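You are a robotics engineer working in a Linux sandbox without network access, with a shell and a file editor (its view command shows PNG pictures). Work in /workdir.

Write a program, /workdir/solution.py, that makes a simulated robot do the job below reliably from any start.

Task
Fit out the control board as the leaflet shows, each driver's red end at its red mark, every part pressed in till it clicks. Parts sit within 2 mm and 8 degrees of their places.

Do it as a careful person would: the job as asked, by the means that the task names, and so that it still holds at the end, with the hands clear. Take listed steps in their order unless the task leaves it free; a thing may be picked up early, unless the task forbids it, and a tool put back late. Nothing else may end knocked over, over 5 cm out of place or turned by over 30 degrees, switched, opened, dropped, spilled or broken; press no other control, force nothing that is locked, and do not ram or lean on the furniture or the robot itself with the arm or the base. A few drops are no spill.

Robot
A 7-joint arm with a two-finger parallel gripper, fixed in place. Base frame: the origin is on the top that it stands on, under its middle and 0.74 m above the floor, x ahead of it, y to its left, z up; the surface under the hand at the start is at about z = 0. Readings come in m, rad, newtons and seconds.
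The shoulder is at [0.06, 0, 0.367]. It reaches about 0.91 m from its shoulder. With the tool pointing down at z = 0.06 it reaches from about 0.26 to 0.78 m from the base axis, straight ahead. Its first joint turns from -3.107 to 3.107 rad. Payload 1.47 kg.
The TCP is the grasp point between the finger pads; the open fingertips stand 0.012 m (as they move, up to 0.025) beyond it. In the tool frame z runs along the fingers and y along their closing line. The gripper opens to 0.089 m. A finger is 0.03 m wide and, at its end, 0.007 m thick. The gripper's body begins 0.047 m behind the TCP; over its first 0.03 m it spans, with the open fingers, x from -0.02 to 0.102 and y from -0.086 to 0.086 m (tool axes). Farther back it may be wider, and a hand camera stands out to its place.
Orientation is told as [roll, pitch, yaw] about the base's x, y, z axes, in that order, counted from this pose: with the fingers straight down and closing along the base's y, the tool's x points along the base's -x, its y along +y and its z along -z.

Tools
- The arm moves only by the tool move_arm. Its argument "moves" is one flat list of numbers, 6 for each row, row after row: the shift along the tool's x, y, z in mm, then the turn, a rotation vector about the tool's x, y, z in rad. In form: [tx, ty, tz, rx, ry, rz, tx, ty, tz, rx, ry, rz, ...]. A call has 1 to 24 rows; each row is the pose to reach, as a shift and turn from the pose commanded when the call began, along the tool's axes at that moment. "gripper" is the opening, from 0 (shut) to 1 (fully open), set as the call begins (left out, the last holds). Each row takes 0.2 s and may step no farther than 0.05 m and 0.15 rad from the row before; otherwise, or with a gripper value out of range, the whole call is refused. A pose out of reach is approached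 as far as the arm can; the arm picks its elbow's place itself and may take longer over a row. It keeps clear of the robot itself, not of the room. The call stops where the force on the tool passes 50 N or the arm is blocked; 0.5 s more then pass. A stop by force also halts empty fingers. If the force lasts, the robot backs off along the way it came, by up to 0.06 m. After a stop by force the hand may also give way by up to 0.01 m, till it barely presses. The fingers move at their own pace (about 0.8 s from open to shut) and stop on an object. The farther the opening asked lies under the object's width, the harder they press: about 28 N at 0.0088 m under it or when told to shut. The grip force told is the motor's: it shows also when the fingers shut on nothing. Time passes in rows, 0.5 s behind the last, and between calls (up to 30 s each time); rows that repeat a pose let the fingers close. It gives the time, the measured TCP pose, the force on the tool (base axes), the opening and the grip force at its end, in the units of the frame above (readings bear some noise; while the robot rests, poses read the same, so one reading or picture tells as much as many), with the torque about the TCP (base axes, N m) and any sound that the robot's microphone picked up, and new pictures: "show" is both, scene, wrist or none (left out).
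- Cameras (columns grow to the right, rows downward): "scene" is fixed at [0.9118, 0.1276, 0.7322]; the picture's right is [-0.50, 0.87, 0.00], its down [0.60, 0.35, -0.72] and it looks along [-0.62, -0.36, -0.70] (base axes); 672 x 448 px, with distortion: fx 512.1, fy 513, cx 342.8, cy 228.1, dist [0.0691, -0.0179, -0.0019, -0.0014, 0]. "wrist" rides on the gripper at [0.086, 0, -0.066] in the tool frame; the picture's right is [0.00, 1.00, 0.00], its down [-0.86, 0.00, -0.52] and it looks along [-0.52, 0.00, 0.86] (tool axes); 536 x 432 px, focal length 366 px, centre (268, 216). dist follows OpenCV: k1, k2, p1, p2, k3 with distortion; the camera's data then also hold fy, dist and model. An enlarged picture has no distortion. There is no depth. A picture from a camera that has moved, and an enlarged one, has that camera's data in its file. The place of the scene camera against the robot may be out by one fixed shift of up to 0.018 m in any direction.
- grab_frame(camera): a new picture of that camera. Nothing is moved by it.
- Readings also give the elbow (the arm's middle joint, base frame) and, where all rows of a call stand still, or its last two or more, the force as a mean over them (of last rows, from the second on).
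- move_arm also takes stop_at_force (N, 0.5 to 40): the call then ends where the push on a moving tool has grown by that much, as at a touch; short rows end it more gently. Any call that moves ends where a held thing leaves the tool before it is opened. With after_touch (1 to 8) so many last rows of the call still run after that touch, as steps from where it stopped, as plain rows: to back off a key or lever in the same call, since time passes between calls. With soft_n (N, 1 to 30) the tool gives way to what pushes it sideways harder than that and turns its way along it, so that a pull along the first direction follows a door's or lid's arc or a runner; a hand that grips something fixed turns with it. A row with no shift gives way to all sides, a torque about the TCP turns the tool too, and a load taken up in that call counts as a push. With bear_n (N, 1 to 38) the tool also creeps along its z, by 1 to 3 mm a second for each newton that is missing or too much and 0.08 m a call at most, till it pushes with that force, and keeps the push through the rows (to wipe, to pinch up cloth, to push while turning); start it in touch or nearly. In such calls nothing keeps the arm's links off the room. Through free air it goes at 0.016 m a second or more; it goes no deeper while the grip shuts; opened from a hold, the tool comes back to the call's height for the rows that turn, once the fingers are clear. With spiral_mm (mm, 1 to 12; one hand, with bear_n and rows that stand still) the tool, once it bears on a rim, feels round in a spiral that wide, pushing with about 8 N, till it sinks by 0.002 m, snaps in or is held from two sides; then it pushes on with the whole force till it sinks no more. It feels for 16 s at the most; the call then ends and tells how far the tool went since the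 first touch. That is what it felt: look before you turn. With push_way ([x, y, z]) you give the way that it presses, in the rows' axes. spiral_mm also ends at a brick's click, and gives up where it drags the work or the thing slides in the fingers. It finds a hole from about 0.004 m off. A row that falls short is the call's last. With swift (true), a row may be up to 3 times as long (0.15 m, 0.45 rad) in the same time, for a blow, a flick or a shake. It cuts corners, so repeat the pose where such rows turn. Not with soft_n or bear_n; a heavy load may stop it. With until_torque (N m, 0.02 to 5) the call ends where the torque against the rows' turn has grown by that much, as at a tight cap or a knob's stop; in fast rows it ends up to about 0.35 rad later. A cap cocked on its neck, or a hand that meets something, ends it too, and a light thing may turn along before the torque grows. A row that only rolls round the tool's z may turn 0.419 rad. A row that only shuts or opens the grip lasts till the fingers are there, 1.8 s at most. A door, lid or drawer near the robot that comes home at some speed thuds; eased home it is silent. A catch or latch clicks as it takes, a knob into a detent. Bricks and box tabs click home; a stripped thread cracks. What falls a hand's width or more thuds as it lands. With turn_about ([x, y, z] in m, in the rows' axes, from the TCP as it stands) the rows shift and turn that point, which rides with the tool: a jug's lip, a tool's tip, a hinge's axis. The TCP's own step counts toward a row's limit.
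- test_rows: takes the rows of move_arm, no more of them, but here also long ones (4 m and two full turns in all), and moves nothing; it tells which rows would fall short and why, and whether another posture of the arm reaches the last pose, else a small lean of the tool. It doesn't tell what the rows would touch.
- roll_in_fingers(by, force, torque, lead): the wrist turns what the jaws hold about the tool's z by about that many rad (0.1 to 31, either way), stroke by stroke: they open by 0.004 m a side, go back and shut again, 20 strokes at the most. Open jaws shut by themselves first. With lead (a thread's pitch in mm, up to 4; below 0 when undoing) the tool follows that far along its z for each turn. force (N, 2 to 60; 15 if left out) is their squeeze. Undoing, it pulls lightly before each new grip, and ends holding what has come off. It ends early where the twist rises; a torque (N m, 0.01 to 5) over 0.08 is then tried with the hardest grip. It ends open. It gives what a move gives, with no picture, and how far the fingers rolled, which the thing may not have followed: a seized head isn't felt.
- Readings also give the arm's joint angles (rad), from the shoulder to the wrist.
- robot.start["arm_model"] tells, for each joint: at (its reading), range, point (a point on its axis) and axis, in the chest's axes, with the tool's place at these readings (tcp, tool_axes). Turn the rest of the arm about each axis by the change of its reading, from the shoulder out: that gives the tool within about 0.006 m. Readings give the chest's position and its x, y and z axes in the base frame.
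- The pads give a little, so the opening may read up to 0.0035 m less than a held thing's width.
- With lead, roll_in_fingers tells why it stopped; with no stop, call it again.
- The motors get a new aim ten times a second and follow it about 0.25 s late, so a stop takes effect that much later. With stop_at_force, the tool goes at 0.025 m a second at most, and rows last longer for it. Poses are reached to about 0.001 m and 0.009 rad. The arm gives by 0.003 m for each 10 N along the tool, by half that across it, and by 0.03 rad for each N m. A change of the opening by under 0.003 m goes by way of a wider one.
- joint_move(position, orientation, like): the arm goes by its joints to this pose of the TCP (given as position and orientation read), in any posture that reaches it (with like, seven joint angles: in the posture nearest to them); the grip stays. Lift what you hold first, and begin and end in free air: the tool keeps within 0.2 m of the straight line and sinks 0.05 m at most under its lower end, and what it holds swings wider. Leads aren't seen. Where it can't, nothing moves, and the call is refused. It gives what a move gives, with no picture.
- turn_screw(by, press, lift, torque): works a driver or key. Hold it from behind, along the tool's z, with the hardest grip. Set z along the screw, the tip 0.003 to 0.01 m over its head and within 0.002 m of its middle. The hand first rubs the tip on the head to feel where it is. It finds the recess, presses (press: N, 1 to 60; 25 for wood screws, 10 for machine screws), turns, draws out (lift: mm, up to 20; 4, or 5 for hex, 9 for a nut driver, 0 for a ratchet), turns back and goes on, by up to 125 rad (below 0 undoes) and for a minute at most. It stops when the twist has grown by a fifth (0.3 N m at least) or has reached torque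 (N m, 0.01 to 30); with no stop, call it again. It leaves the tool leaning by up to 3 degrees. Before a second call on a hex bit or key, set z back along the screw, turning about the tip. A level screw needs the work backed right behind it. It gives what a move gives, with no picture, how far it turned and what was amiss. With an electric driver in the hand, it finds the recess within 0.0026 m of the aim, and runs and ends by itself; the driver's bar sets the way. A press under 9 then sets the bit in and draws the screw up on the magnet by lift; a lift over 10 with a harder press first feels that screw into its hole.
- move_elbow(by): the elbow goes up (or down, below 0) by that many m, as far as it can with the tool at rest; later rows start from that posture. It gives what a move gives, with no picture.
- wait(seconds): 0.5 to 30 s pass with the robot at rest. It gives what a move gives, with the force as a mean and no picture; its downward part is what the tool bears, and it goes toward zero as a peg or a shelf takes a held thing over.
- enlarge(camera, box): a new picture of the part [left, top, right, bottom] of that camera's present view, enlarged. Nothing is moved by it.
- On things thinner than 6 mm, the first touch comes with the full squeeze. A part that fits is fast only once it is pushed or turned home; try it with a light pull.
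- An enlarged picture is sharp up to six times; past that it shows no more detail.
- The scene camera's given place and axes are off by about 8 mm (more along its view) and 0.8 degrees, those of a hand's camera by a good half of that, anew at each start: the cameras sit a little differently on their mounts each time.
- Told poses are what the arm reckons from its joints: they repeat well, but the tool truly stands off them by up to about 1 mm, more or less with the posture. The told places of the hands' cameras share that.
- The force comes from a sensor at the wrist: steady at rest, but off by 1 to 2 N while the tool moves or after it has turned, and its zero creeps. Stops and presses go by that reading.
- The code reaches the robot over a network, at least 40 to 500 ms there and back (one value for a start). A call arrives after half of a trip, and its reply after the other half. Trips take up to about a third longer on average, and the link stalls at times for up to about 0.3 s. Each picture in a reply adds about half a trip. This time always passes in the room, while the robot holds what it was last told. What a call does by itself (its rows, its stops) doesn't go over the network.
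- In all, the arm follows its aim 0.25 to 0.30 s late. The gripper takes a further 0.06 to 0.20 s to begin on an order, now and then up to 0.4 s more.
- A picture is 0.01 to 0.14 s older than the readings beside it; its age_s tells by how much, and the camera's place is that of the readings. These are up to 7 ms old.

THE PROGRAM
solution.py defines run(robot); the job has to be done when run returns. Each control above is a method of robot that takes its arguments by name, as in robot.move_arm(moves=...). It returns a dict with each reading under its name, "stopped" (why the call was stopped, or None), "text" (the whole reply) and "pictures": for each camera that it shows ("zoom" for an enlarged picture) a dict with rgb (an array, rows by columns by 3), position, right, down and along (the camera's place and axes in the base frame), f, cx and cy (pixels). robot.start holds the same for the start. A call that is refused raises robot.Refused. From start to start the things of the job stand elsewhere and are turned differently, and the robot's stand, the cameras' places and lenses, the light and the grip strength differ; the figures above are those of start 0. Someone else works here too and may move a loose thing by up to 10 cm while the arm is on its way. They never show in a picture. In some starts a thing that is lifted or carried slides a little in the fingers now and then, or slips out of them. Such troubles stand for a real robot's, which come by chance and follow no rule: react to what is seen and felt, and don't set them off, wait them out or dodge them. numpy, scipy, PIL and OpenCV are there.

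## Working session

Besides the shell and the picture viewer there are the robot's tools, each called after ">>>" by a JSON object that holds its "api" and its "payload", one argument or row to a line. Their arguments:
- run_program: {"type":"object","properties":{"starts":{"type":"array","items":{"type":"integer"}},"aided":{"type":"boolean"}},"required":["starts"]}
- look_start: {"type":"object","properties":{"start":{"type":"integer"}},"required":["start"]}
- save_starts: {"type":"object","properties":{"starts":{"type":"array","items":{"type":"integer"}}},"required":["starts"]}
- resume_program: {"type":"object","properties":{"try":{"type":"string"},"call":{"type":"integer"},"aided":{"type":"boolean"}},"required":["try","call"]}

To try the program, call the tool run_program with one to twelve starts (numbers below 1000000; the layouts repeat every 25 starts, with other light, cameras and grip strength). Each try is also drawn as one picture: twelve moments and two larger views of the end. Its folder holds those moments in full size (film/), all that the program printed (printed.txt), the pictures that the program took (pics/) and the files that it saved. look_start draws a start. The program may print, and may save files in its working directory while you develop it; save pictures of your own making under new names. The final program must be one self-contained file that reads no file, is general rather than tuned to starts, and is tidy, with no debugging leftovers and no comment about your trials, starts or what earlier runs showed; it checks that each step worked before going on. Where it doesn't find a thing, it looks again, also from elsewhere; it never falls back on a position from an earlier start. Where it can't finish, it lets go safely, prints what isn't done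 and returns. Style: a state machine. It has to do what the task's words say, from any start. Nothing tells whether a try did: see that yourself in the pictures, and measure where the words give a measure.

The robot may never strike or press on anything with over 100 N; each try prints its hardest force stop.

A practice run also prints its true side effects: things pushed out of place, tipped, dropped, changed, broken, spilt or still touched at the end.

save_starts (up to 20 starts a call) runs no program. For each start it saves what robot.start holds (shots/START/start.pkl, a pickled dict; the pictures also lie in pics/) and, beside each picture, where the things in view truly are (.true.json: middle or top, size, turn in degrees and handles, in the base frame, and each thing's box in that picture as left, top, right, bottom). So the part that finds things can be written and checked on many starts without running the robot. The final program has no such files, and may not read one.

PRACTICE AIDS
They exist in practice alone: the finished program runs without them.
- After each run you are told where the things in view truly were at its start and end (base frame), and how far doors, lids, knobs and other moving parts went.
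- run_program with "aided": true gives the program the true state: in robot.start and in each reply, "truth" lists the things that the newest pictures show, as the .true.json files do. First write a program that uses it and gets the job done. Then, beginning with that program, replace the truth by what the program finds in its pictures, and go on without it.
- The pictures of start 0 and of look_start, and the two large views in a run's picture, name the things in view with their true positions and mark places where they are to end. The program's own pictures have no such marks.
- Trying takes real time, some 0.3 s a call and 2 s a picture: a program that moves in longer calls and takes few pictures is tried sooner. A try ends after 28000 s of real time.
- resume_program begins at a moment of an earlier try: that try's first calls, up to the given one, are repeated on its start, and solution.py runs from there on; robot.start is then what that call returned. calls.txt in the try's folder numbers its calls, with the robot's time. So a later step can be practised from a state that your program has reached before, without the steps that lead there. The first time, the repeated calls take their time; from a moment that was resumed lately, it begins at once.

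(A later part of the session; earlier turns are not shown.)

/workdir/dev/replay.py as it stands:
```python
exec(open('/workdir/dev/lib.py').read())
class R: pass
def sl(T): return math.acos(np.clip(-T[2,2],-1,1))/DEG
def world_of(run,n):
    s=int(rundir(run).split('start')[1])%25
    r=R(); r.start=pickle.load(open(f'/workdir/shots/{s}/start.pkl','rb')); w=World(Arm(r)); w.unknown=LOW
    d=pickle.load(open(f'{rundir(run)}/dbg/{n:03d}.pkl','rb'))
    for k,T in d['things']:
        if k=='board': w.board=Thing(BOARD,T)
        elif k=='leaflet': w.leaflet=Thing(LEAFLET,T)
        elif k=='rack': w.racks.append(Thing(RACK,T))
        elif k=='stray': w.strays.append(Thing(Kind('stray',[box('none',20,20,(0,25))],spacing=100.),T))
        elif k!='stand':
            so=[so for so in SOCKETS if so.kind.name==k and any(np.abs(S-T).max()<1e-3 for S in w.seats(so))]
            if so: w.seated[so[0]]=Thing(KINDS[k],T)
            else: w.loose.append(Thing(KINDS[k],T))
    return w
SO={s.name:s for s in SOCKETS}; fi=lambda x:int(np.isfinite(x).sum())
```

```bash
cd /workdir && cat src/30_vision.py
```

```text
# ----------------------------------------------------------------------------
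# Vision: pictures, and fitting the shapes to them.
# ----------------------------------------------------------------------------


def ramp(x, width):
    return np.clip(0.5 + x / width, 0, 1)


def likeness(hsv, material):
    """How much pixels look like a material (an index, or an array of them), from 0 to 1."""
    hue, spread, s0, s1, v0, v1 = np.moveaxis(LOOK_TABLE[material], -1, 0)
    h, s, v = np.moveaxis(hsv, -1, 0)
    s = s + COLOURED[material] * np.clip(0.17 * (v - GLARE[material]) / (1.02 - GLARE[material]), 0, 0.17)
    return (ramp(spread - np.abs((h - hue + 180) % 360 - 180), 8) * ramp(np.minimum(s - s0, s1 - s), 0.12)
            * ramp(v - v0, 0.06) * ramp(v1 - v, 0.12) * ramp(GREENEST[material] - s * np.cos((h - 120) * DEG), 0.06))


def to_hsv(image):
    return cv2.cvtColor(np.maximum(image, 1e-3), cv2.COLOR_RGB2HSV)


def first_hit(things, eye, rays):
    """How far, in its own lengths, each ray goes before it meets one of the things, and what material it meets."""
    depth, material, directions = np.full(len(rays), np.inf), np.zeros(len(rays), int), unit(rays)
    for thing in things:
        shape, offset = thing.kind.shape, thing.middle - eye
        near = np.flatnonzero(offset @ offset - np.maximum(directions @ offset, 0) ** 2 < shape.radius ** 2)
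        if len(near):
            hits, boxes, _ = shape.cast(apply(inverse(thing.T), eye), rays[near] @ thing.T[:3, :3])
            first = hits < depth[near]
            depth[near[first]], material[near[first]] = hits[first], shape.material[boxes[first]]
    return depth, material


class View:
    """A picture with the pose of its camera (x right, y down, z ahead)."""

    def __init__(self, picture, correction=None, gains=1.0):
        self.rgb, self.gains = picture["rgb"], gains
        self.height, self.width = self.rgb.shape[:2]
        u, _, vt = np.linalg.svd(np.column_stack([picture[k] for k in ("right", "down", "along")]))
        self.told = pose(u @ vt, 1000 * np.asarray(picture["position"]))
        self.T = self.told if correction is None else self.told @ correction
        self.f, self.centre = picture["f"], np.array([picture["cx"], picture["cy"]]) - 0.5
        self.tool = self.told @ inverse(CAMERA)
        self.hiding = []   # known things that may hide others
        self.blurred = {}

    @property
    def eye(self):
        return self.T[:3, 3]

    def image(self, blur=0.7):
        if blur not in self.blurred:
            self.blurred[blur] = cv2.GaussianBlur(self.rgb * np.float32(self.gains / 255), (0, 0), blur)
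        return self.blurred[blur]

    def sample(self, uv, blur=0.7):
        uv = uv.astype(np.float32)
        return cv2.remap(self.image(blur), uv[..., 0], uv[..., 1], cv2.INTER_LINEAR, borderMode=cv2.BORDER_REPLICATE)

    def likeness(self, points, material):
        """How much the picture looks like a material at a grid of points."""
        return likeness(to_hsv(self.sample(self.project(points), 1.0)), MATERIALS.index(material))

    def project(self, points):
        local = (points - self.eye) @ self.T[:3, :3]
        return self.centre + self.f * local[..., :2] / np.maximum(local[..., 2:], 1.0)

    def rays(self, uv):
        xy = (uv - self.centre) / self.f
        return np.concatenate([xy, np.ones_like(xy[..., :1])], -1) @ self.T[:3, :3].T

    def on_level(self, uv, z):
        rays = self.rays(np.asarray(uv, float))
        return self.eye + rays * ((z - self.eye[2]) / np.minimum(rays[..., 2:], -1e-3))

    def shows(self, uv, margin=0):
        return ((uv >= margin) & (uv <= [self.width - 1 - margin, self.height - 1 - margin])).all(-1)

    def scale_at(self, point):
        """Pixels to the mm."""
        return self.f / max((point - self.eye) @ self.T[:3, 2], 1.0)

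    def hidden_from(self, rays):
        """How far along each ray a known thing begins to hide the rest."""
        return first_hit(self.hiding, self.eye, rays)[0]

    def sees(self, points, margin=0):
        """Which of the points are in the picture and not behind a known thing."""
        seen = self.shows(self.project(points), margin)
        seen[seen] = self.hidden_from(points[seen] - self.eye) > 1
        return seen

    def overlooks(self, points, margin=0):
        """Which of the points are seen from near enough, and steeply enough, to tell what lies there."""
        offsets = points - self.eye
        ranges = np.linalg.norm(offsets, axis=1)
        return self.sees(points, margin) & (ranges < 520) & (-offsets[:, 2] > 0.55 * ranges)


class Edges:
    """The edge points of a shape that a view should show, and where the picture has them."""

    def __init__(self, shape, T, view, limit=500):
        self.view, self.shape = view, shape
        eye = apply(inverse(T), view.eye)
        sight = unit(eye - shape.edge)
        facing1, facing2 = (sight * shape.side1).sum(1) > 0, (sight * shape.side2).sum(1) > 0
        index = np.flatnonzero((facing1 | facing2) & view.shows(view.project(apply(T, shape.edge)), 4))
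        self.spacing = shape.spacing * max(len(index) / (2 * limit), 1)
        if len(index) > 2 * limit:
            index = index[np.linspace(0, len(index) - 1, 2 * limit).astype(int)]
        index = index[shape.cast(eye, shape.edge[index] - eye, 0.03)[0] > 1]
        index = index[view.hidden_from(apply(T, shape.edge[index]) - view.eye) > 0.994]
        points, outward = shape.edge[index], shape.side1[index] + shape.side2[index]
        across = unit(np.cross(shape.along[index], sight[index]))
        across *= np.where((across * outward).sum(1) < 0, -1, 1)[:, None]
        step = across * 1.5 / view.scale_at(T[:3, 3])
        faces = []
        for side in (-step, step):
            depth, hit, axis = shape.cast(eye, points + side - eye)
            faces.append(np.where(np.isfinite(depth), 3 * shape.material[hit] + axis, 0))
        keep = faces[0] != faces[1]
        crease = (facing1 & facing2)[index, None]
        rounding = (np.where(crease, unit(outward), across) - outward)[keep]
        self.index, self.across = index[keep], across[keep]
        self.inner, self.outer = faces[0][keep] // 3, faces[1][keep] // 3
        self.points = points[keep] + rounding * shape.bevel[shape.edge_box[self.index], None]

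    def search(self, T, reach):
        """Look across each edge, up to reach mm to both sides, for the best step of colour."""
        view, rows = self.view, np.arange(len(self.index))
        uv = view.project(apply(T, self.points))
        tangent = unit(view.project(apply(T, self.points + 0.1 * self.shape.along[self.index])) - uv)
        normal = tangent[:, ::-1] * [-1, 1]
        normal *= np.sign(((view.project(apply(T, self.points + 0.1 * self.across)) - uv) * normal).sum(1))[:, None]
        self.reach = max(reach * view.scale_at(T[:3, 3]), 1.5)
        pitch = 0.5 if self.reach < 7 else 1.0
        offsets = pitch * np.arange(-math.ceil(self.reach / pitch) - 5, math.ceil(self.reach / pitch) + 6)
        line = uv[:, None] + offsets[:, None] * normal[:, None]
        profile = sum(view.sample(line + k * tangent[:, None]) for k in (-1.5, 0, 1.5)) / 3
        slope = np.linalg.norm(profile[:, 2:] - profile[:, :-2], axis=2)[:, 3:-3] / (2 * pitch)
        hsv = to_hsv(profile)
        inside = likeness(hsv, self.inner[:, None]) - likeness(hsv, self.outer[:, None])
        agreement = np.clip(inside[:, :-10] - inside[:, 10:], -0.2, 1)
        peak = slope[:, 1:-1] * (slope[:, 1:-1] >= np.maximum(slope[:, 2:], slope[:, :-2]))
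        offsets = offsets[5:-5]
        merit = np.sqrt(peak) * (0.3 + agreement) * np.exp(-(offsets / self.reach) ** 2)
        best = merit.argmax(1)
        a, b, c = (slope[rows, best + k] for k in range(3))
        self.miss = offsets[best] + pitch * np.clip(0.5 * (a - c) / np.minimum(a - 2 * b + c, -1e-9), -0.5, 0.5)
        self.found, self.normal = uv + self.miss[:, None] * normal, normal
        self.strength = np.clip(peak[rows, best] / 0.012 - 0.4, 0, 1)
        self.weight = self.strength * (0.25 + 0.75 * np.maximum(agreement[rows, best], 0))
        self.weight *= np.where(self.inner == self.outer, 0.5, 1)

    def linearised(self, T):
        """Residuals in pixels, and their derivatives by a twist of the shape."""
        view, points = self.view, apply(T, self.points)
        local = (points - view.eye) @ view.T[:3, :3]
        xy = local[:, :2] / local[:, 2:]
        gradient = (np.c_[self.normal, -(self.normal * xy).sum(1)] * view.f / local[:, 2:]) @ view.T[:3, :3].T
        residual = ((view.centre + view.f * xy - self.found) * self.normal).sum(1)
        return residual, np.c_[gradient, np.cross(points - T[:3, 3], gradient)]


def stiffness(shift, twist, axes=None):
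    """The weight matrix of a prior with these standard deviations (along the given axes)."""
    axes = np.kron(np.eye(2), np.eye(3) if axes is None else axes)
    return axes @ np.diag(1 / np.r_[np.broadcast_to(shift, 3), np.broadcast_to(twist, 3)] ** 2) @ axes.T


def fit_edges(shape, T, views, prior, reaches, anchor=None, limit=500):
    """Move a shape till its edges lie on those in the views. Gives the pose, its weight matrix,
    the share of the edges that were found in place, and the length of all that should show."""
    anchor = T if anchor is None else anchor
    weight, support, length = prior, 0.0, 0.0
    for reach in reaches:
        sets = [e for e in (Edges(shape, T, view, limit) for view in views) if len(e.index) > 5]
        if not sets:
            break
        for edges in sets:
            edges.search(T, reach)
        residual, jacobian = (np.concatenate(x) for x in zip(*(e.linearised(T) for e in sets)))
        trust = np.concatenate([e.weight for e in sets])
        scale = np.concatenate([np.full(len(e.index), max(e.reach / 4, 0.5)) for e in sets])
        offset, step = difference(T, anchor), np.zeros(6)
        for widen in (3, 2, 1.5, 1, 1, 1):
            w = 0.1 * trust / ((widen * scale) ** 2 + (residual + jacobian @ step) ** 2)
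            weight = (jacobian.T * w) @ jacobian + prior
            step = -np.linalg.solve(weight, (jacobian.T * w) @ residual + prior @ offset)
        T = nudged(T, step)
        lengths = np.concatenate([np.where(e.inner == e.outer, 0.3, 1) * e.spacing for e in sets])
        close = np.exp(-((residual + jacobian @ step) / np.maximum(2 * scale, 1.5)) ** 2)
        support, length = np.average(close * np.concatenate([e.strength for e in sets]), weights=lengths, returned=True)
    return T, weight, support, length


class Patch:
    """A square of a view about a point, resampled, for comparing areas of colour with a shape."""

    def __init__(self, view, middle, radius, cell):
        self.view, self.cell = view, cell
        self.pitch = cell * view.scale_at(middle)
        steps = np.arange(-round(radius / cell), round(radius / cell) + 1) * self.pitch
        self.uv = view.project(middle) + np.stack(np.meshgrid(steps, steps), -1)
        self.hsv = to_hsv(view.sample(self.uv, max(0.7, round(0.8 * self.pitch) / 2)))
        self.rays = view.rays(self.uv)
        hits = first_hit(view.hiding, view.eye, self.rays.reshape(-1, 3))
        self.hidden, backdrop = (x.reshape(self.uv.shape[:2]) for x in hits)
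        self.novel = 1 - likeness(self.hsv, backdrop)   # what the known things do not account for
        self.usable = view.shows(self.uv) & (self.hidden > (middle - view.eye) @ view.T[:3, 2])
        self.maps = {}

    def likeness(self, material):
        if material not in self.maps:
            self.maps[material] = likeness(self.hsv, material)
        return self.maps[material]

    def draw(self, shape, T):
        """The materials that the shape would show: a window of the patch, and its labels."""
        cells = (self.view.project(apply(T, shape.corners.reshape(-1, 3))) - self.uv[0, 0]) / self.pitch
        x0, y0 = np.clip(np.floor(cells.min(0)), 0, len(self.uv) - 1).astype(int)
        x1, y1 = np.clip(np.ceil(cells.max(0)), 0, len(self.uv) - 1).astype(int) + 1
        window = np.s_[y0:y1, x0:x1]
        depth, hit, _ = shape.cast(apply(inverse(T), self.view.eye), self.rays[window].reshape(-1, 3) @ T[:3, :3])
        seen = np.isfinite(depth) & (depth < self.hidden[window].ravel())
        return window, np.where(seen, shape.material[hit], 0).reshape(y1 - y0, x1 - x0)

    def gain(self, material, colours):
        """What each cell speaks for showing this material rather than the background."""
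        key = (material, colours)
        if key not in self.maps:
            claimed = np.max([self.likeness(c) for c in colours], axis=0)
            own = self.likeness(material)
            if COLOURED[material]:
                gain = own + claimed * self.novel - 1
            elif MATERIALS[material] == "metal":
                gain = 0 * own
            else:
                gain = 0.3 * (own * (1 - claimed) * (1 + self.novel) - 1)
            self.maps[key] = (gain * self.usable).astype(np.float32)
        return self.maps[key]

    def slide(self, shape, T, colours):
        """Slide the shape over the patch to where it suits best. Gives its merit and pose."""
        window, labels = self.draw(shape, T)
        total = sum(cv2.matchTemplate(self.gain(m, colours), (labels == m).astype(np.float32), cv2.TM_CCORR)
                    for m in set(shape.material))
        _, merit, _, (x, y) = cv2.minMaxLoc(total)
        shift = self.view.T[:3, :2] @ [x - window[1].start, y - window[0].start] * self.cell
        return merit * self.cell ** 2, shifted(T, shift)

    def compare(self, shape, T, colours):
        """The merit of a pose (mm^2), and how well the area of the shape's own colour is matched (0 to 1)."""
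        window, labels = self.draw(shape, T)
        merit = sum(self.gain(m, colours)[window][labels == m].sum() for m in set(shape.material))
        own = ((labels == colours[0]) & self.usable[window]).astype(np.uint8)
        near = cv2.dilate(np.pad(own, 6), np.ones((13, 13), np.uint8)) > 0
        seen = self.likeness(colours[0]) * self.usable
        beyond = np.pad(seen * self.novel, 6)[window[0].start:window[0].stop + 12, window[1].start:window[1].stop + 12]
        excess = (beyond * near * np.pad(labels == 0, 6, constant_values=True)).sum()
        return merit * self.cell ** 2, (seen[window] * own).sum() / max(own.sum() + excess, 50 / self.cell ** 2)


def find_footprints(kind, views, centre, reach, yaws, cell=3.0):
    """Places where the views, laid flat, show the footprint of a kind: (score, pose), the best first."""
    material, level, granted, rectangles = FOOTPRINTS[kind]
    steps = np.arange(-reach, reach + 1, cell)
    grid = np.stack([*np.meshgrid(steps + centre[0], steps + centre[1]), np.full((len(steps),) * 2, level)], -1)
    total, count = np.zeros((2, len(steps), len(steps)), np.float32)
    for view in views:
        seen = view.sees(view.on_level(view.project(grid), 0), 2)
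        total += seen * view.likeness(grid, material)
        count += seen
    evidence = 2 * np.where(count > 0, total / np.maximum(count, 1), np.float32(granted)) - 1
    spans = [(weight, *box(material, x, y, 0)[1:3]) for weight, x, y in rectangles]
    size = round(max(np.linalg.norm(np.maximum(np.abs(lo), np.abs(hi))) for _, lo, hi in spans) / cell)
    offsets = np.stack(np.meshgrid(*[np.arange(-size, size + 1) * cell] * 2), -1)
    scores = []
    for yaw in yaws:
        local = offsets @ turn(EZ * yaw)[:2, :2]
        template = sum(weight * ramp(np.minimum(local - lo[:2], hi[:2] - local).min(-1), cell)
                       for weight, lo, hi in spans)
        template /= np.abs(template).sum()
        scores.append(cv2.filter2D(evidence, -1, template.astype(np.float32), borderType=cv2.BORDER_REPLICATE))
    best, which = np.max(scores, 0), np.argmax(scores, 0)
    peaks = np.argwhere(best >= cv2.dilate(best, np.ones((9, 9), np.uint8)))
    peaks = sorted(map(tuple, peaks), key=lambda p: -best[p])[:12]
    return [(best[p], flat_pose(*grid[p][:2], yaws[which[p]])) for p in peaks]


def centred_leaflet(T, views):
    """A pose of the leaflet's face, slid along its foot to where the views show most paper."""
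    x, z = np.meshgrid(np.arange(-500, 501, 2.0), np.arange(6, 60, 4.0))
    grid = apply(T, np.stack([x, 0 * x, z], -1))
    evidence = sum(view.sees(grid, 2) * (view.likeness(grid, "paper") - 0.4) for view in views).sum(0)
    width = round(LEAFLET.shape.high[0])
    return shifted(T, T[:3, 0] * x[0, np.convolve(evidence, np.ones(width), "same").argmax()])


def distinct(candidates, count, apart):
    """The best poses among these (merit, pose) whose orientations lie apart."""
    kept = []
    for _, T in sorted(candidates, key=lambda c: -c[0]):
        if len(kept) < count and all(np.sum(T[:3, :3] * other[:3, :3]) < 1 + 2 * math.cos(apart) for other in kept):
            kept.append(T)
    return kept


class Match:
    """A pose of a part that has been fitted to a view, and how well it suits."""

    def __init__(self, kind, T, view, prior, reaches, anchor=None, limit=500, patch=None):
        self.kind = kind
        self.T, _, self.support, length = fit_edges(kind.shape, T, [view], prior, reaches, anchor, limit)
        self.hidden = length < 15   # by known things
        patch = patch or Patch(view, apply(self.T, kind.shape.middle), kind.shape.radius + 3, 0.3)
        self.area, self.overlap = patch.compare(kind.shape, self.T, kind.colours)
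        self.quality = self.overlap * (0.5 + 0.5 * self.support)
        self.found = self.support * length
        self.evidence = self.found / (length + 20)   # a few edges prove little
        self.merit = self.area + 170 * self.evidence
        self.good = self.support > 0.6 and self.quality + self.support > 1.15 or self.evidence > 0.75
        self.sure = self.quality > 0.68 and self.support > 0.79
        self.followed = self.good or self.support > 0.72   # enough for a part that was expected there


def recognise(kind, view, middle, orientations, shakes=0):
    """The pose, near a point and near one of the orientations, in which a part suits the view best.
    Till one is sure, the best so far are shaken and fitted anew, so many times over."""
    shape, chance = kind.shape, np.random.default_rng(0)
    coarse, fine = (Patch(view, middle, shape.radius + 14, cell) for cell in (0.8, 0.35))
    slack, firm = stiffness((2, 2, 8), 0.2, view.T[:3, :3]), stiffness((1.5, 1.5, 5), 0.12, view.T[:3, :3])

    def slid(R, point):
        return coarse.slide(shape, pose(R, point - R @ shape.middle), kind.colours)

    def shaken(T):
        point = apply(T, shape.middle)
        return slid(turn(chance.normal(0, 0.2, 3)) @ T[:3, :3], point + chance.normal(0, 6) * unit(point - view.eye))[1]

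    def roughly(T):
        T = fit_edges(kind.outline, T, [view], slack, (3, 2, 1.2, 0.8), limit=120)[0]
        match = Match(kind, T, view, firm, (0.8,), limit=120, patch=fine)
        return match.merit, match.T

    def best_of(poses):
        return max((Match(kind, T, view, firm, (1.0, 0.6, 0.35), patch=fine) for T in poses), key=lambda m: m.merit)

    rough = [roughly(T) for T in distinct([slid(R, middle) for R in orientations], 12, 0.3)]
    for count in range(shakes + 1):
        if count:
            rough += [roughly(shaken(T @ twin)) for T in distinct(rough, 3, 0.4) for twin in 2 * kind.twins]
        best = best_of(distinct(rough, 4, 0.2))
        best = best_of(best.T @ twin for twin in kind.twins)
        if best.sure or best.support < 0.25 + 0.08 * count:
            break
        rough.append((best.merit, best.T))
    return best
```

```bash
cd /workdir && cat > dev/pm.py <<'E'
import sys,glob,cv2,numpy as np
run=glob.glob('runs/'+sys.argv[1]+'*')[0]; cols=int(sys.argv[2]); ims=[]
for a in sys.argv[3:]:
    for f in sorted(glob.glob(f'{run}/pics/{int(a):03d}_*.png')):
        im=cv2.resize(cv2.imread(f),(402,324),interpolation=cv2.INTER_AREA); cv2.putText(im,f.split('/')[-1],(3,14),0,.5,(255,255,255),1); ims.append(im)
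while len(ims)%cols: ims.append(np.zeros_like(ims[0]))
cv2.imwrite('tmp/a.png',np.vstack([np.hstack(ims[i:i+cols]) for i in range(0,len(ims),cols)]))
E
python3 dev/pm.py 044 4 $(seq 222 262) $(seq 655 700); python3 dev/pm.py 044 4 228 230 235 251 254 256 261 287 $(seq 1040 1045); ls runs/044_start119/pics | grep png | awk -F_ '$1>=222 && $1<=262' | tr '\n' ' '; cat runs/044_start119/pics/235_zoom.json; sed -n 1,140p src/20_models.py; cat src/50_world.py | sed -n 1,153p | grep -n "check_hold" -A16
```

```text
224_zoom.png 226_zoom.png 231_zoom.png 232_zoom.png 238_zoom.png 240_zoom.png 241_zoom.png 243_zoom.png 244_zoom.png 245_zoom.png 251_zoom.png 254_wrist.png 255_zoom.png 256_zoom.png 259_zoom.png 262_zoom.png 
# ----------------------------------------------------------------------------
# The things: their looks and measures.
# ----------------------------------------------------------------------------

# Hue and its tolerance (degrees), range of saturation, range of brightness,
# all after the picture has been balanced on the table top.
LOOKS = {
    "none": (0, 400, 9, 9, 9, 9),
    "blue": (220, 19, 0.36, 9, 0.02, 9),
    "gold": (38, 18, 0.52, 9, 0.08, 9),
    "red": (2, 14, 0.45, 9, 0.10, 9),
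    "yellow": (47, 11, 0.47, 9, 0.10, 9),
    "green": (116, 29, 0.34, 9, 0.10, 9),
    "orange": (24, 12, 0.50, 9, 0.12, 9),
    "purple": (288, 40, 0.18, 9, 0.06, 9),
    "teal": (193, 13, 0.40, 9, 0.06, 9),
    "pcb": (125, 45, 0.24, 9, -9, 0.50),
    "white": (0, 400, -9, 0.25, 0.58, 9),
    "black": (0, 400, -9, 0.32, -9, 0.30),
    "metal": (0, 400, -9, 0.45, -9, 9),
    "grey": (0, 400, -9, 0.24, 0.12, 9),
    "paper": (0, 400, -9, 0.35, 0.30, 9),
    "hole": (0, 400, -9, 9, -9, 0.10),
}
MATERIALS = list(LOOKS)
LOOK_TABLE = np.array(list(LOOKS.values()), np.float32)
COLOURED = LOOK_TABLE[:, 1] <= 40
GLARE = np.array([0.4 if m == "green" else 0.85 for m in LOOKS], np.float32)   # from this brightness on, colours fade
GREENEST = np.array([0.07 if m in ("white", "grey", "paper") else 9 for m in LOOKS], np.float32)   # the table has 0.14
TABLE_COLOUR = np.array([0.47, 0.50, 0.41], np.float32)
FILM = 0.02   # the thickness given to prints and labels


class Kind:
    """A sort of thing: what it looks like, and the room that it takes."""

    def __init__(self, name, boxes, solid=None, berth=0.8, spacing=1.0):
        self.name, self.shape = name, Shape(boxes, spacing)
        self.solid = Solid.of(solid or [b for b in boxes if min(np.subtract(b[2], b[1])) > 2 * FILM], berth)
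        self.colours = tuple(m for m in dict.fromkeys(self.shape.material) if COLOURED[m])


class PartKind(Kind):
    """A part for the board. Its frame lies in the face that meets the socket, z up.

    handles: (number of a box of the solid, axis along which the fingers close, cost of using it).
    """

    def __init__(self, name, boxes, solid, handles, symmetric=False, outline=None):
        super().__init__(name, boxes, solid, spacing=0.7)
        self.outline = Shape(outline or boxes, 1.2)   # its looks without the details that repeat
        self.handles, self.symmetric = handles, symmetric
        self.perches = []   # poses in which it may lie over the corner of a rack, x pointing out
        self.points, self.skin = self.shape.corners.reshape(-1, 3), self.solid.skin(1.5)
        self.foot = -self.shape.low[2]   # how far it reaches into its socket
        body = pose(position=self.solid.middle[0])   # the twins are the half turns that leave its body as it is
        self.twins = [body @ pose(turn(axis * math.pi)) @ inverse(body) for axis in (0 * EX, EX, EY, EZ)]
        volumes = np.prod(self.shape.hi - self.shape.lo, axis=1)
        self.centroid = np.average((self.shape.lo + self.shape.hi) / 2, axis=0, weights=volumes)
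        self.rests = []   # (pose on a level top, angle by which it may be tipped), upright first
        for down in sorted(np.unique(ConvexHull(self.points).equations[:, :3].round(3), axis=0), key=lambda n: n[2]):
            R = aligning(unit(down), -EZ)
            points, centroid = self.points @ R.T, R @ self.centroid
            floor = points[:, 2].min()
            outline = cv2.convexHull(points[points[:, 2] < floor + 0.1, :2].astype(np.float32))
            margin = cv2.pointPolygonTest(outline, tuple(centroid[:2]), True)
            if margin > 0.3 and all(R[2] @ other[2, :3] < 0.997 for other, _ in self.rests):
                self.rests.append((pose(R, (*-centroid[:2], -floor)), math.atan2(margin, centroid[2] - floor)))

    def lowest(self, T):
        return apply(T, self.points)[:, 2].min()


def driver(name, sink, pcb):
    block = box(sink, 11.0, (-8.6, 5.35), (4.1, 17.0))
    base = [box(pcb, 15.25, (-10.2, 6.6), (2.45, 4.1), 0.15), box("red", 15.25, (6.6, 10.2), (2.45, 4.1), 0.15)]
    base += [box("black", span(x, 2.5), 20.4, (0, 2.45), 0.15) for x in (-6.35, 6.35)]
    fins = [box(sink, 11.0, (-8.6, 5.35), (4.1, 6.25))]
    fins += [box(sink, 11.0, span(-1.63 + (k - 2.5) * 2.6, 1.06), (6.25, 17.0), 0.1) for k in range(6)]
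    pins = [box("gold", span(x, 0.72), span((k - 3.5) * 2.54, 0.72), (-6.1, 0))
            for x in (-6.35, 6.35) for k in range(8)]
    solid = [block, box(pcb, 15.2, 20.3, (0, 4.1)), box("gold", 13.4, 18.5, (-6.1, 0))]
    handles = [(0, 0, 0.0), (0, 1, 0.1), (1, 0, 0.5), (1, 1, 0.5)]
    return PartKind(name, fins + base + pins, solid, handles, outline=[block] + base)


def fuse(name, colour):
    boxes = [box(colour, 19.0, 4.05, (0, 10.3), 0.48), box(colour, 19.08, 5.29, (10.3, 12.3), 0.48),
             box("metal", span(-4.64, 5.24), 0.7, (-6.5, 0)), box("metal", span(4.64, 5.24), 0.7, (-6.5, 0))]
    solid = [box(colour, 19.0, 4.6, (0, 12.3)), box("metal", 14.5, 0.7, (-6.5, 0))]
    kind = PartKind(name, boxes, solid, [(0, 0, 0.0), (0, 1, 0.0)], symmetric=True)
    for flat, _ in sorted(kind.rests, key=lambda rest: rest[1])[-2:]:
        flat = flat_pose(0, 0, -heading(flat[:3, 2])) @ flat
        kind.perches.append(shifted(flat, -EX * apply(flat, (0, 0, 11.8))[0]))
    return kind


def plug(name, poles):
    half = 1.5 + 2.54 * poles
    boxes = [box("green", 2 * half, (-8.0, 7.06), (0, 12.1), 0.55),
             box("green", (1.04 - half, half - 3.8), 5.92, (-7.9, 0), 0.3),
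             box("green", (half - 1.68, half - 0.19), (0.9, 3.1), (-7.9, 0), 0.3)]
    solid = list(boxes)
    for x in (np.arange(poles) - (poles - 1) / 2) * 5.08:
        boxes.append(box("black", span(x, 3.3), span(1.24, 4.5), (12.1, 12.1 + FILM)))
        boxes.append(box("metal", span(x, 3.35), (-8.0 - FILM, -8.0), span(7.05, 3.48)))
    return PartKind(name, boxes, solid, [(0, 0, 0.0), (0, 1, 0.0)])


def relay():
    solid = [box("orange", 29.05, 13.1, (0, 17.3), 1.0), box("metal", span(-10.0, 0.8), 6.5, (-6.1, 0)),
             box("metal", span(7.0, 6.5), 0.8, (-6.1, 0))]
    mark = box("black", span(9.58, 4.74), 8.9, (17.3, 17.3 + FILM))
    return PartKind("relay", solid + [mark], solid, [(0, 1, 0.0), (0, 0, 0.2)])


def stick():
    boxes = [box("purple", 17.85, 8.8, (0, 33.8), 1.86), box("metal", 12.0, 4.5, (-10.0, 0))]
    return PartKind("stick", boxes, boxes, [(0, 1, 0.0), (0, 0, 0.2)], symmetric=True)


AXIS_DRIVER, EXTRUDER_DRIVER = driver("axis driver", "blue", "white"), driver("extruder driver", "gold", "black")
RED_FUSE, YELLOW_FUSE = fuse("red fuse", "red"), fuse("yellow fuse", "yellow")
NARROW_PLUG, WIDE_PLUG = plug("narrow plug", 2), plug("wide plug", 4)
RELAY, STICK = relay(), stick()

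# The board's frame lies on the table under its middle: x from socket X to E1, y toward the red marks.
PCB_TOP = 11.15


class Socket:
    """A place on the board: the part that it takes, and the pose that the part has in it."""

    def __init__(self, name, kind, x, y, size, material, holes):
        self.name, self.kind, top = name, kind, PCB_TOP + size[2]
        self.seat = pose(position=(x, y, top))
        self.boxes = [box(material, span(x, size[0]), span(y, size[1]), (PCB_TOP, top))]
        self.boxes += [box("hole", span(x + dx, wide), span(y + dy, deep), (top, top + FILM))
                       for dx, dy, wide, deep in holes]
143:        self.check_hold()
144-        if arm.swing(arm.kinematics.forward(joints[None])[0][0] if goal is None else goal, joints):
145-            return True
146-        halfway = (arm.joints + joints) / 2
147-        return splits > 0 and self.swing(halfway, None, splits - 1) and self.swing(joints, goal, splits - 1)
148-
149:    def check_hold(self):
150-        if self.held and self.arm.stopped:
151-            self.arm.rest()
152-        if self.held and not self.arm.laden:
153-            raise Trouble("the part has slipped out of the fingers")cat: runs/044_start119/pics/235_zoom.json: No such file or directory
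```

View /workdir/tmp/a.png

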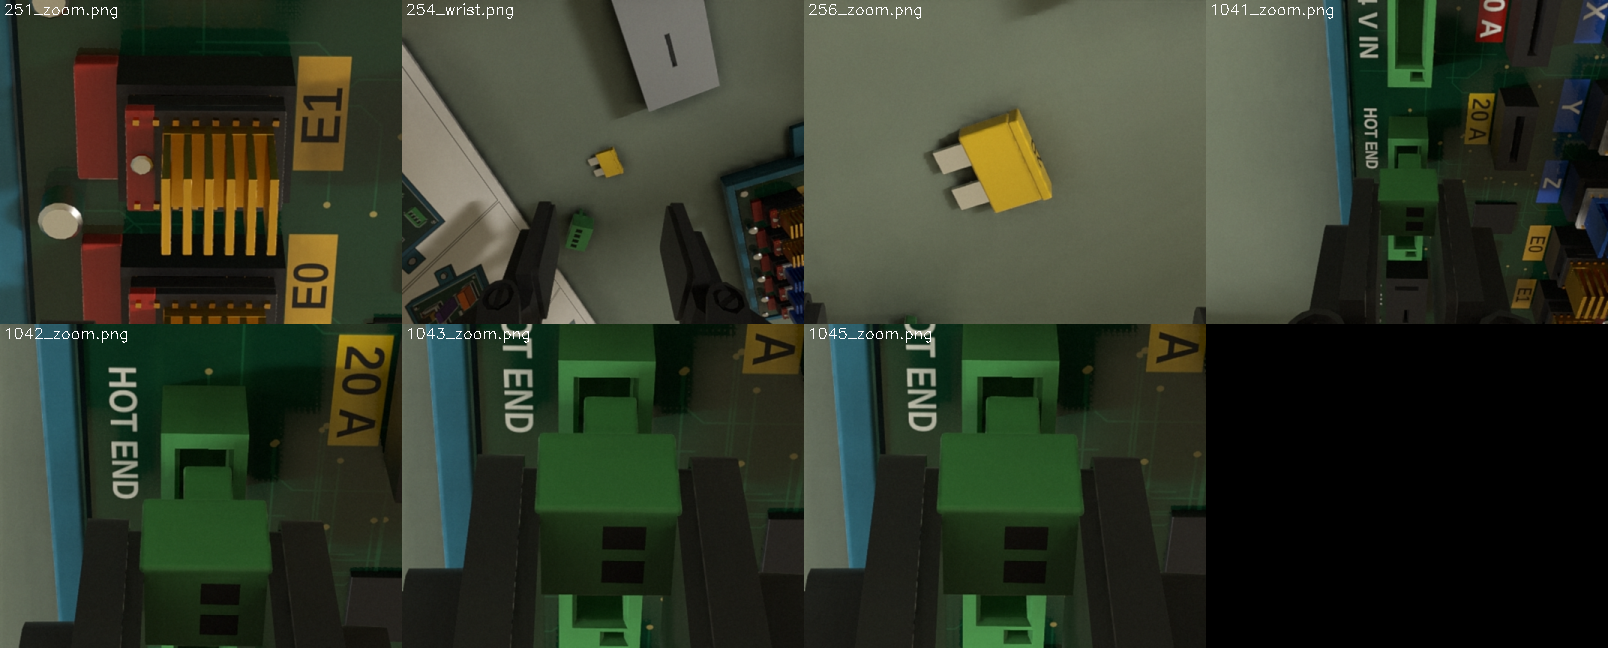

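```bash
cd /workdir && ls runs/044_start119/pics | grep png | awk -F_ '$1>=250 && $1<=330' | tr '\n' ' '; python3 dev/pm.py 044 4 $(seq 256 297); sed -n 215,230p runs/044_start119/calls.txt | tr '\n' ';'; cat dev/griptest.py | head -40; cat dev/lib.py | head -30; grep -n "fuse" runs/043_start119/log.txt | head -5
```

```text
251_zoom.png 254_wrist.png 255_zoom.png 256_zoom.png 259_zoom.png 262_zoom.png 267_zoom.png 279_wrist.png 280_zoom.png 282_wrist.png 284_wrist.png 285_zoom.png 288_zoom.png 291_zoom.png 296_zoom.png 307_wrist.png 308_zoom.png 310_wrist.png 313_wrist.png 314_zoom.png 317_zoom.png 319_zoom.png 324_zoom.png 215 277.7 s enlarge;216 280.8 s move_arm;217 282.9 s move_arm;218 284.4 s move_arm;219 286.2 s move_arm;220 286.2 s enlarge;221 288.0 s move_arm;222 290.0 s joint_move;223 290.0 s grab_frame;224 290.3 s enlarge;225 291.3 s enlarge;226 295.8 s move_arm;227 298.6 s joint_move;228 298.6 s enlarge;229 301.9 s move_arm;230 301.9 s enlarge;exec(open('/workdir/dev/replay.py').read())
import re,collections
# replay measure_grip over logged sequences, carrying the grip on from the grasp
def seqs(run):
    out=[];prev=0;cur=None
    for l in open(rundir(run)+'/log.txt'):
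        if 'fingers 0.0 ->' in l: cur=[]; out.append(cur)
        m=re.search(r'#(\d+)',l)
        if m:
            n=int(m[1])
            if ' grip #' in l and cur is not None: cur.append(prev+1)
            prev=n
    return [s for s in out if s]
for run in sys.argv[1:]:
    txt=[];S=Sight.__new__(Sight); S.world=R(); S.arm=R(); sup=[]
    for s in seqs(run):
        part=None
        for n in s[:8]:
            v,d=load(run,n)
            if 'guess' not in d: continue
            if part is None: part=Thing(KINDS[d['kind']],None); part.grip=inverse(v.tool)@d['guess']; part.play=1.0; first='*'
            S.world.held=part; S.arm.tool=v.tool; S.close_up=lambda *a:v; g=part.grip; ms=[]
            S.refit=lambda *a,**k:(ms.append(Sight.refit(S,*a,**k)),ms[-1])[1]
            ok=S.measure_grip(); dd=difference(part.grip,g); sup.append(ms[0].support)
            chosen=[i for i,m in enumerate(ms) if np.allclose(inverse(v.tool)@m.T,part.grip)]
            if not ok or np.linalg.norm(dd[:3])>1.5 or np.linalg.norm(dd[3:])>3*DEG or ms[0].support<0.62 or chosen!=[0] and chosen[0]:
                txt.append(f"#{n}{first} {d['kind']} "+'%.2f>%.2f'%(ms[0].support,ms[chosen[0]].support if chosen else max(m.support for m in ms))+(' BAD' if not ok else ' %d:%.1f,%.1f,%.1f/%.0f'%(chosen[0],*dd[:3],dd[4]/DEG)))
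            first=''
    print(run,len(sup),'; '.join(txt),flush=True)
import glob,pickle,time,sys,os,json
for _f in sorted(glob.glob('/workdir/src/*.py')): exec(compile(open(_f).read(),_f,'exec'))
np.set_printoptions(precision=2,suppress=True,linewidth=170)
PART_KINDS=(AXIS_DRIVER, EXTRUDER_DRIVER, RED_FUSE, YELLOW_FUSE, NARROW_PLUG, WIDE_PLUG, RELAY, STICK)
KINDS={k.name:k for k in PART_KINDS+(BOARD,RACK,LEAFLET,STAND)}
def rundir(r): return glob.glob('/workdir/runs/'+(r if '_' in str(r) else '%03d*'%int(r)))[0]
def load(run,n):
    d=pickle.load(open(f'{rundir(run)}/dbg/{n:03d}.pkl','rb')); T=d['T']
    v=View(dict(rgb=cv2.imdecode(d['rgb'],1),right=T[:3,0],down=T[:3,1],along=T[:3,2],position=T[:3,3]/1000,f=d['f'],cx=d['centre'][0]+.5,cy=d['centre'][1]+.5),None,d['gains'])
    v.told=d['told']; v.tool=v.told@inverse(CAMERA)
    v.hiding=[Thing(Kind(nm,b,spacing=100.) if b else KINDS[nm],T) for nm,T,b in d['hiding']]
    return v,d
def draw(view,items,k=1,C=0,text=''):
    im=np.ascontiguousarray((255*np.clip(view.rgb*(view.gains/255),0,1)**.75).astype('u1'))
    if k!=1: im=cv2.resize(im,None,fx=k,fy=k,interpolation=cv2.INTER_CUBIC)
    for shape,T in items:
        e=Edges(shape,T,view,5000)
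        for p in (view.project(apply(T,e.points))+.5)*k-.5: cv2.circle(im,tuple(int(round(v*16)) for v in p),10,(255,0,255),-1,cv2.LINE_AA,4)
    out=np.zeros((432*k,536*k,3),'u1'); im=im[:432*k,:536*k]; out[:im.shape[0],:im.shape[1]]=im
    if C: out=out[(216-C//2)*k:(216+C//2)*k,(268-C//2)*k:(268+C//2)*k].copy()
    cv2.putText(out,text,(3,14),0,0.5,(255,255,0),1); return out
def sheet(ims,cols,name='tmp/a.png',sc=1):
    ims=list(ims)
    while len(ims)%cols: ims.append(0*ims[0])
    im=np.vstack([np.hstack(ims[i:i+cols]) for i in range(0,len(ims),cols)])[:,:,::-1]
    cv2.imwrite(name,im if sc==1 else cv2.resize(im,None,fx=sc,fy=sc,interpolation=cv2.INTER_AREA))
def fitdims(build,P0,views,Ts,reaches=(1,.7,.5,.35,.25,.25),sig=1.0,zsig=1.5,spacing=0.7,priors=None):
    """fit named dims of a boxes() builder to views, each with own pose"""
    keys=list(P0); p0=np.array([P0[k] for k in keys],float); p=p0.copy(); Ts=list(Ts); T0=list(Ts); n=len(p)
    mk=lambda p:build(type('o',(),dict(zip(keys,p))))
27:  202   #12 id yellow fuse mid [249.1 352.4  30.7] yaw -65 tilt 117 q 0.67 s 0.74 (free 0.67 0.74 low 17.6) FREE d 388 32.2s
28:  225   #13 id yellow fuse mid [272.  307.3  35.5] yaw 115 tilt 122 q 0.67 s 0.63 (free 0.67 0.63 low 22.1) FREE d 409 23.5s
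29:  250   #14 id yellow fuse mid [272.2 289.4  34.3] yaw 115 tilt 56 q 0.69 s 0.72 (free 0.69 0.72 low 23.1) FREE d 420 24.2s
30:  267   #15 id STRAY red fuse mid [303.9 381.6  22.7] yaw -28 tilt 97 q 0.69 s 0.57 (free 0.69 0.57 low 11.7) FREE d 391 16.9s
31:  288   #16 id STRAY red fuse mid [302.8 274.4  27.1] yaw 103 tilt 135 q 0.67 s 0.50 (free 0.67 0.50 low 13.4) FREE d 438 21.6s
```

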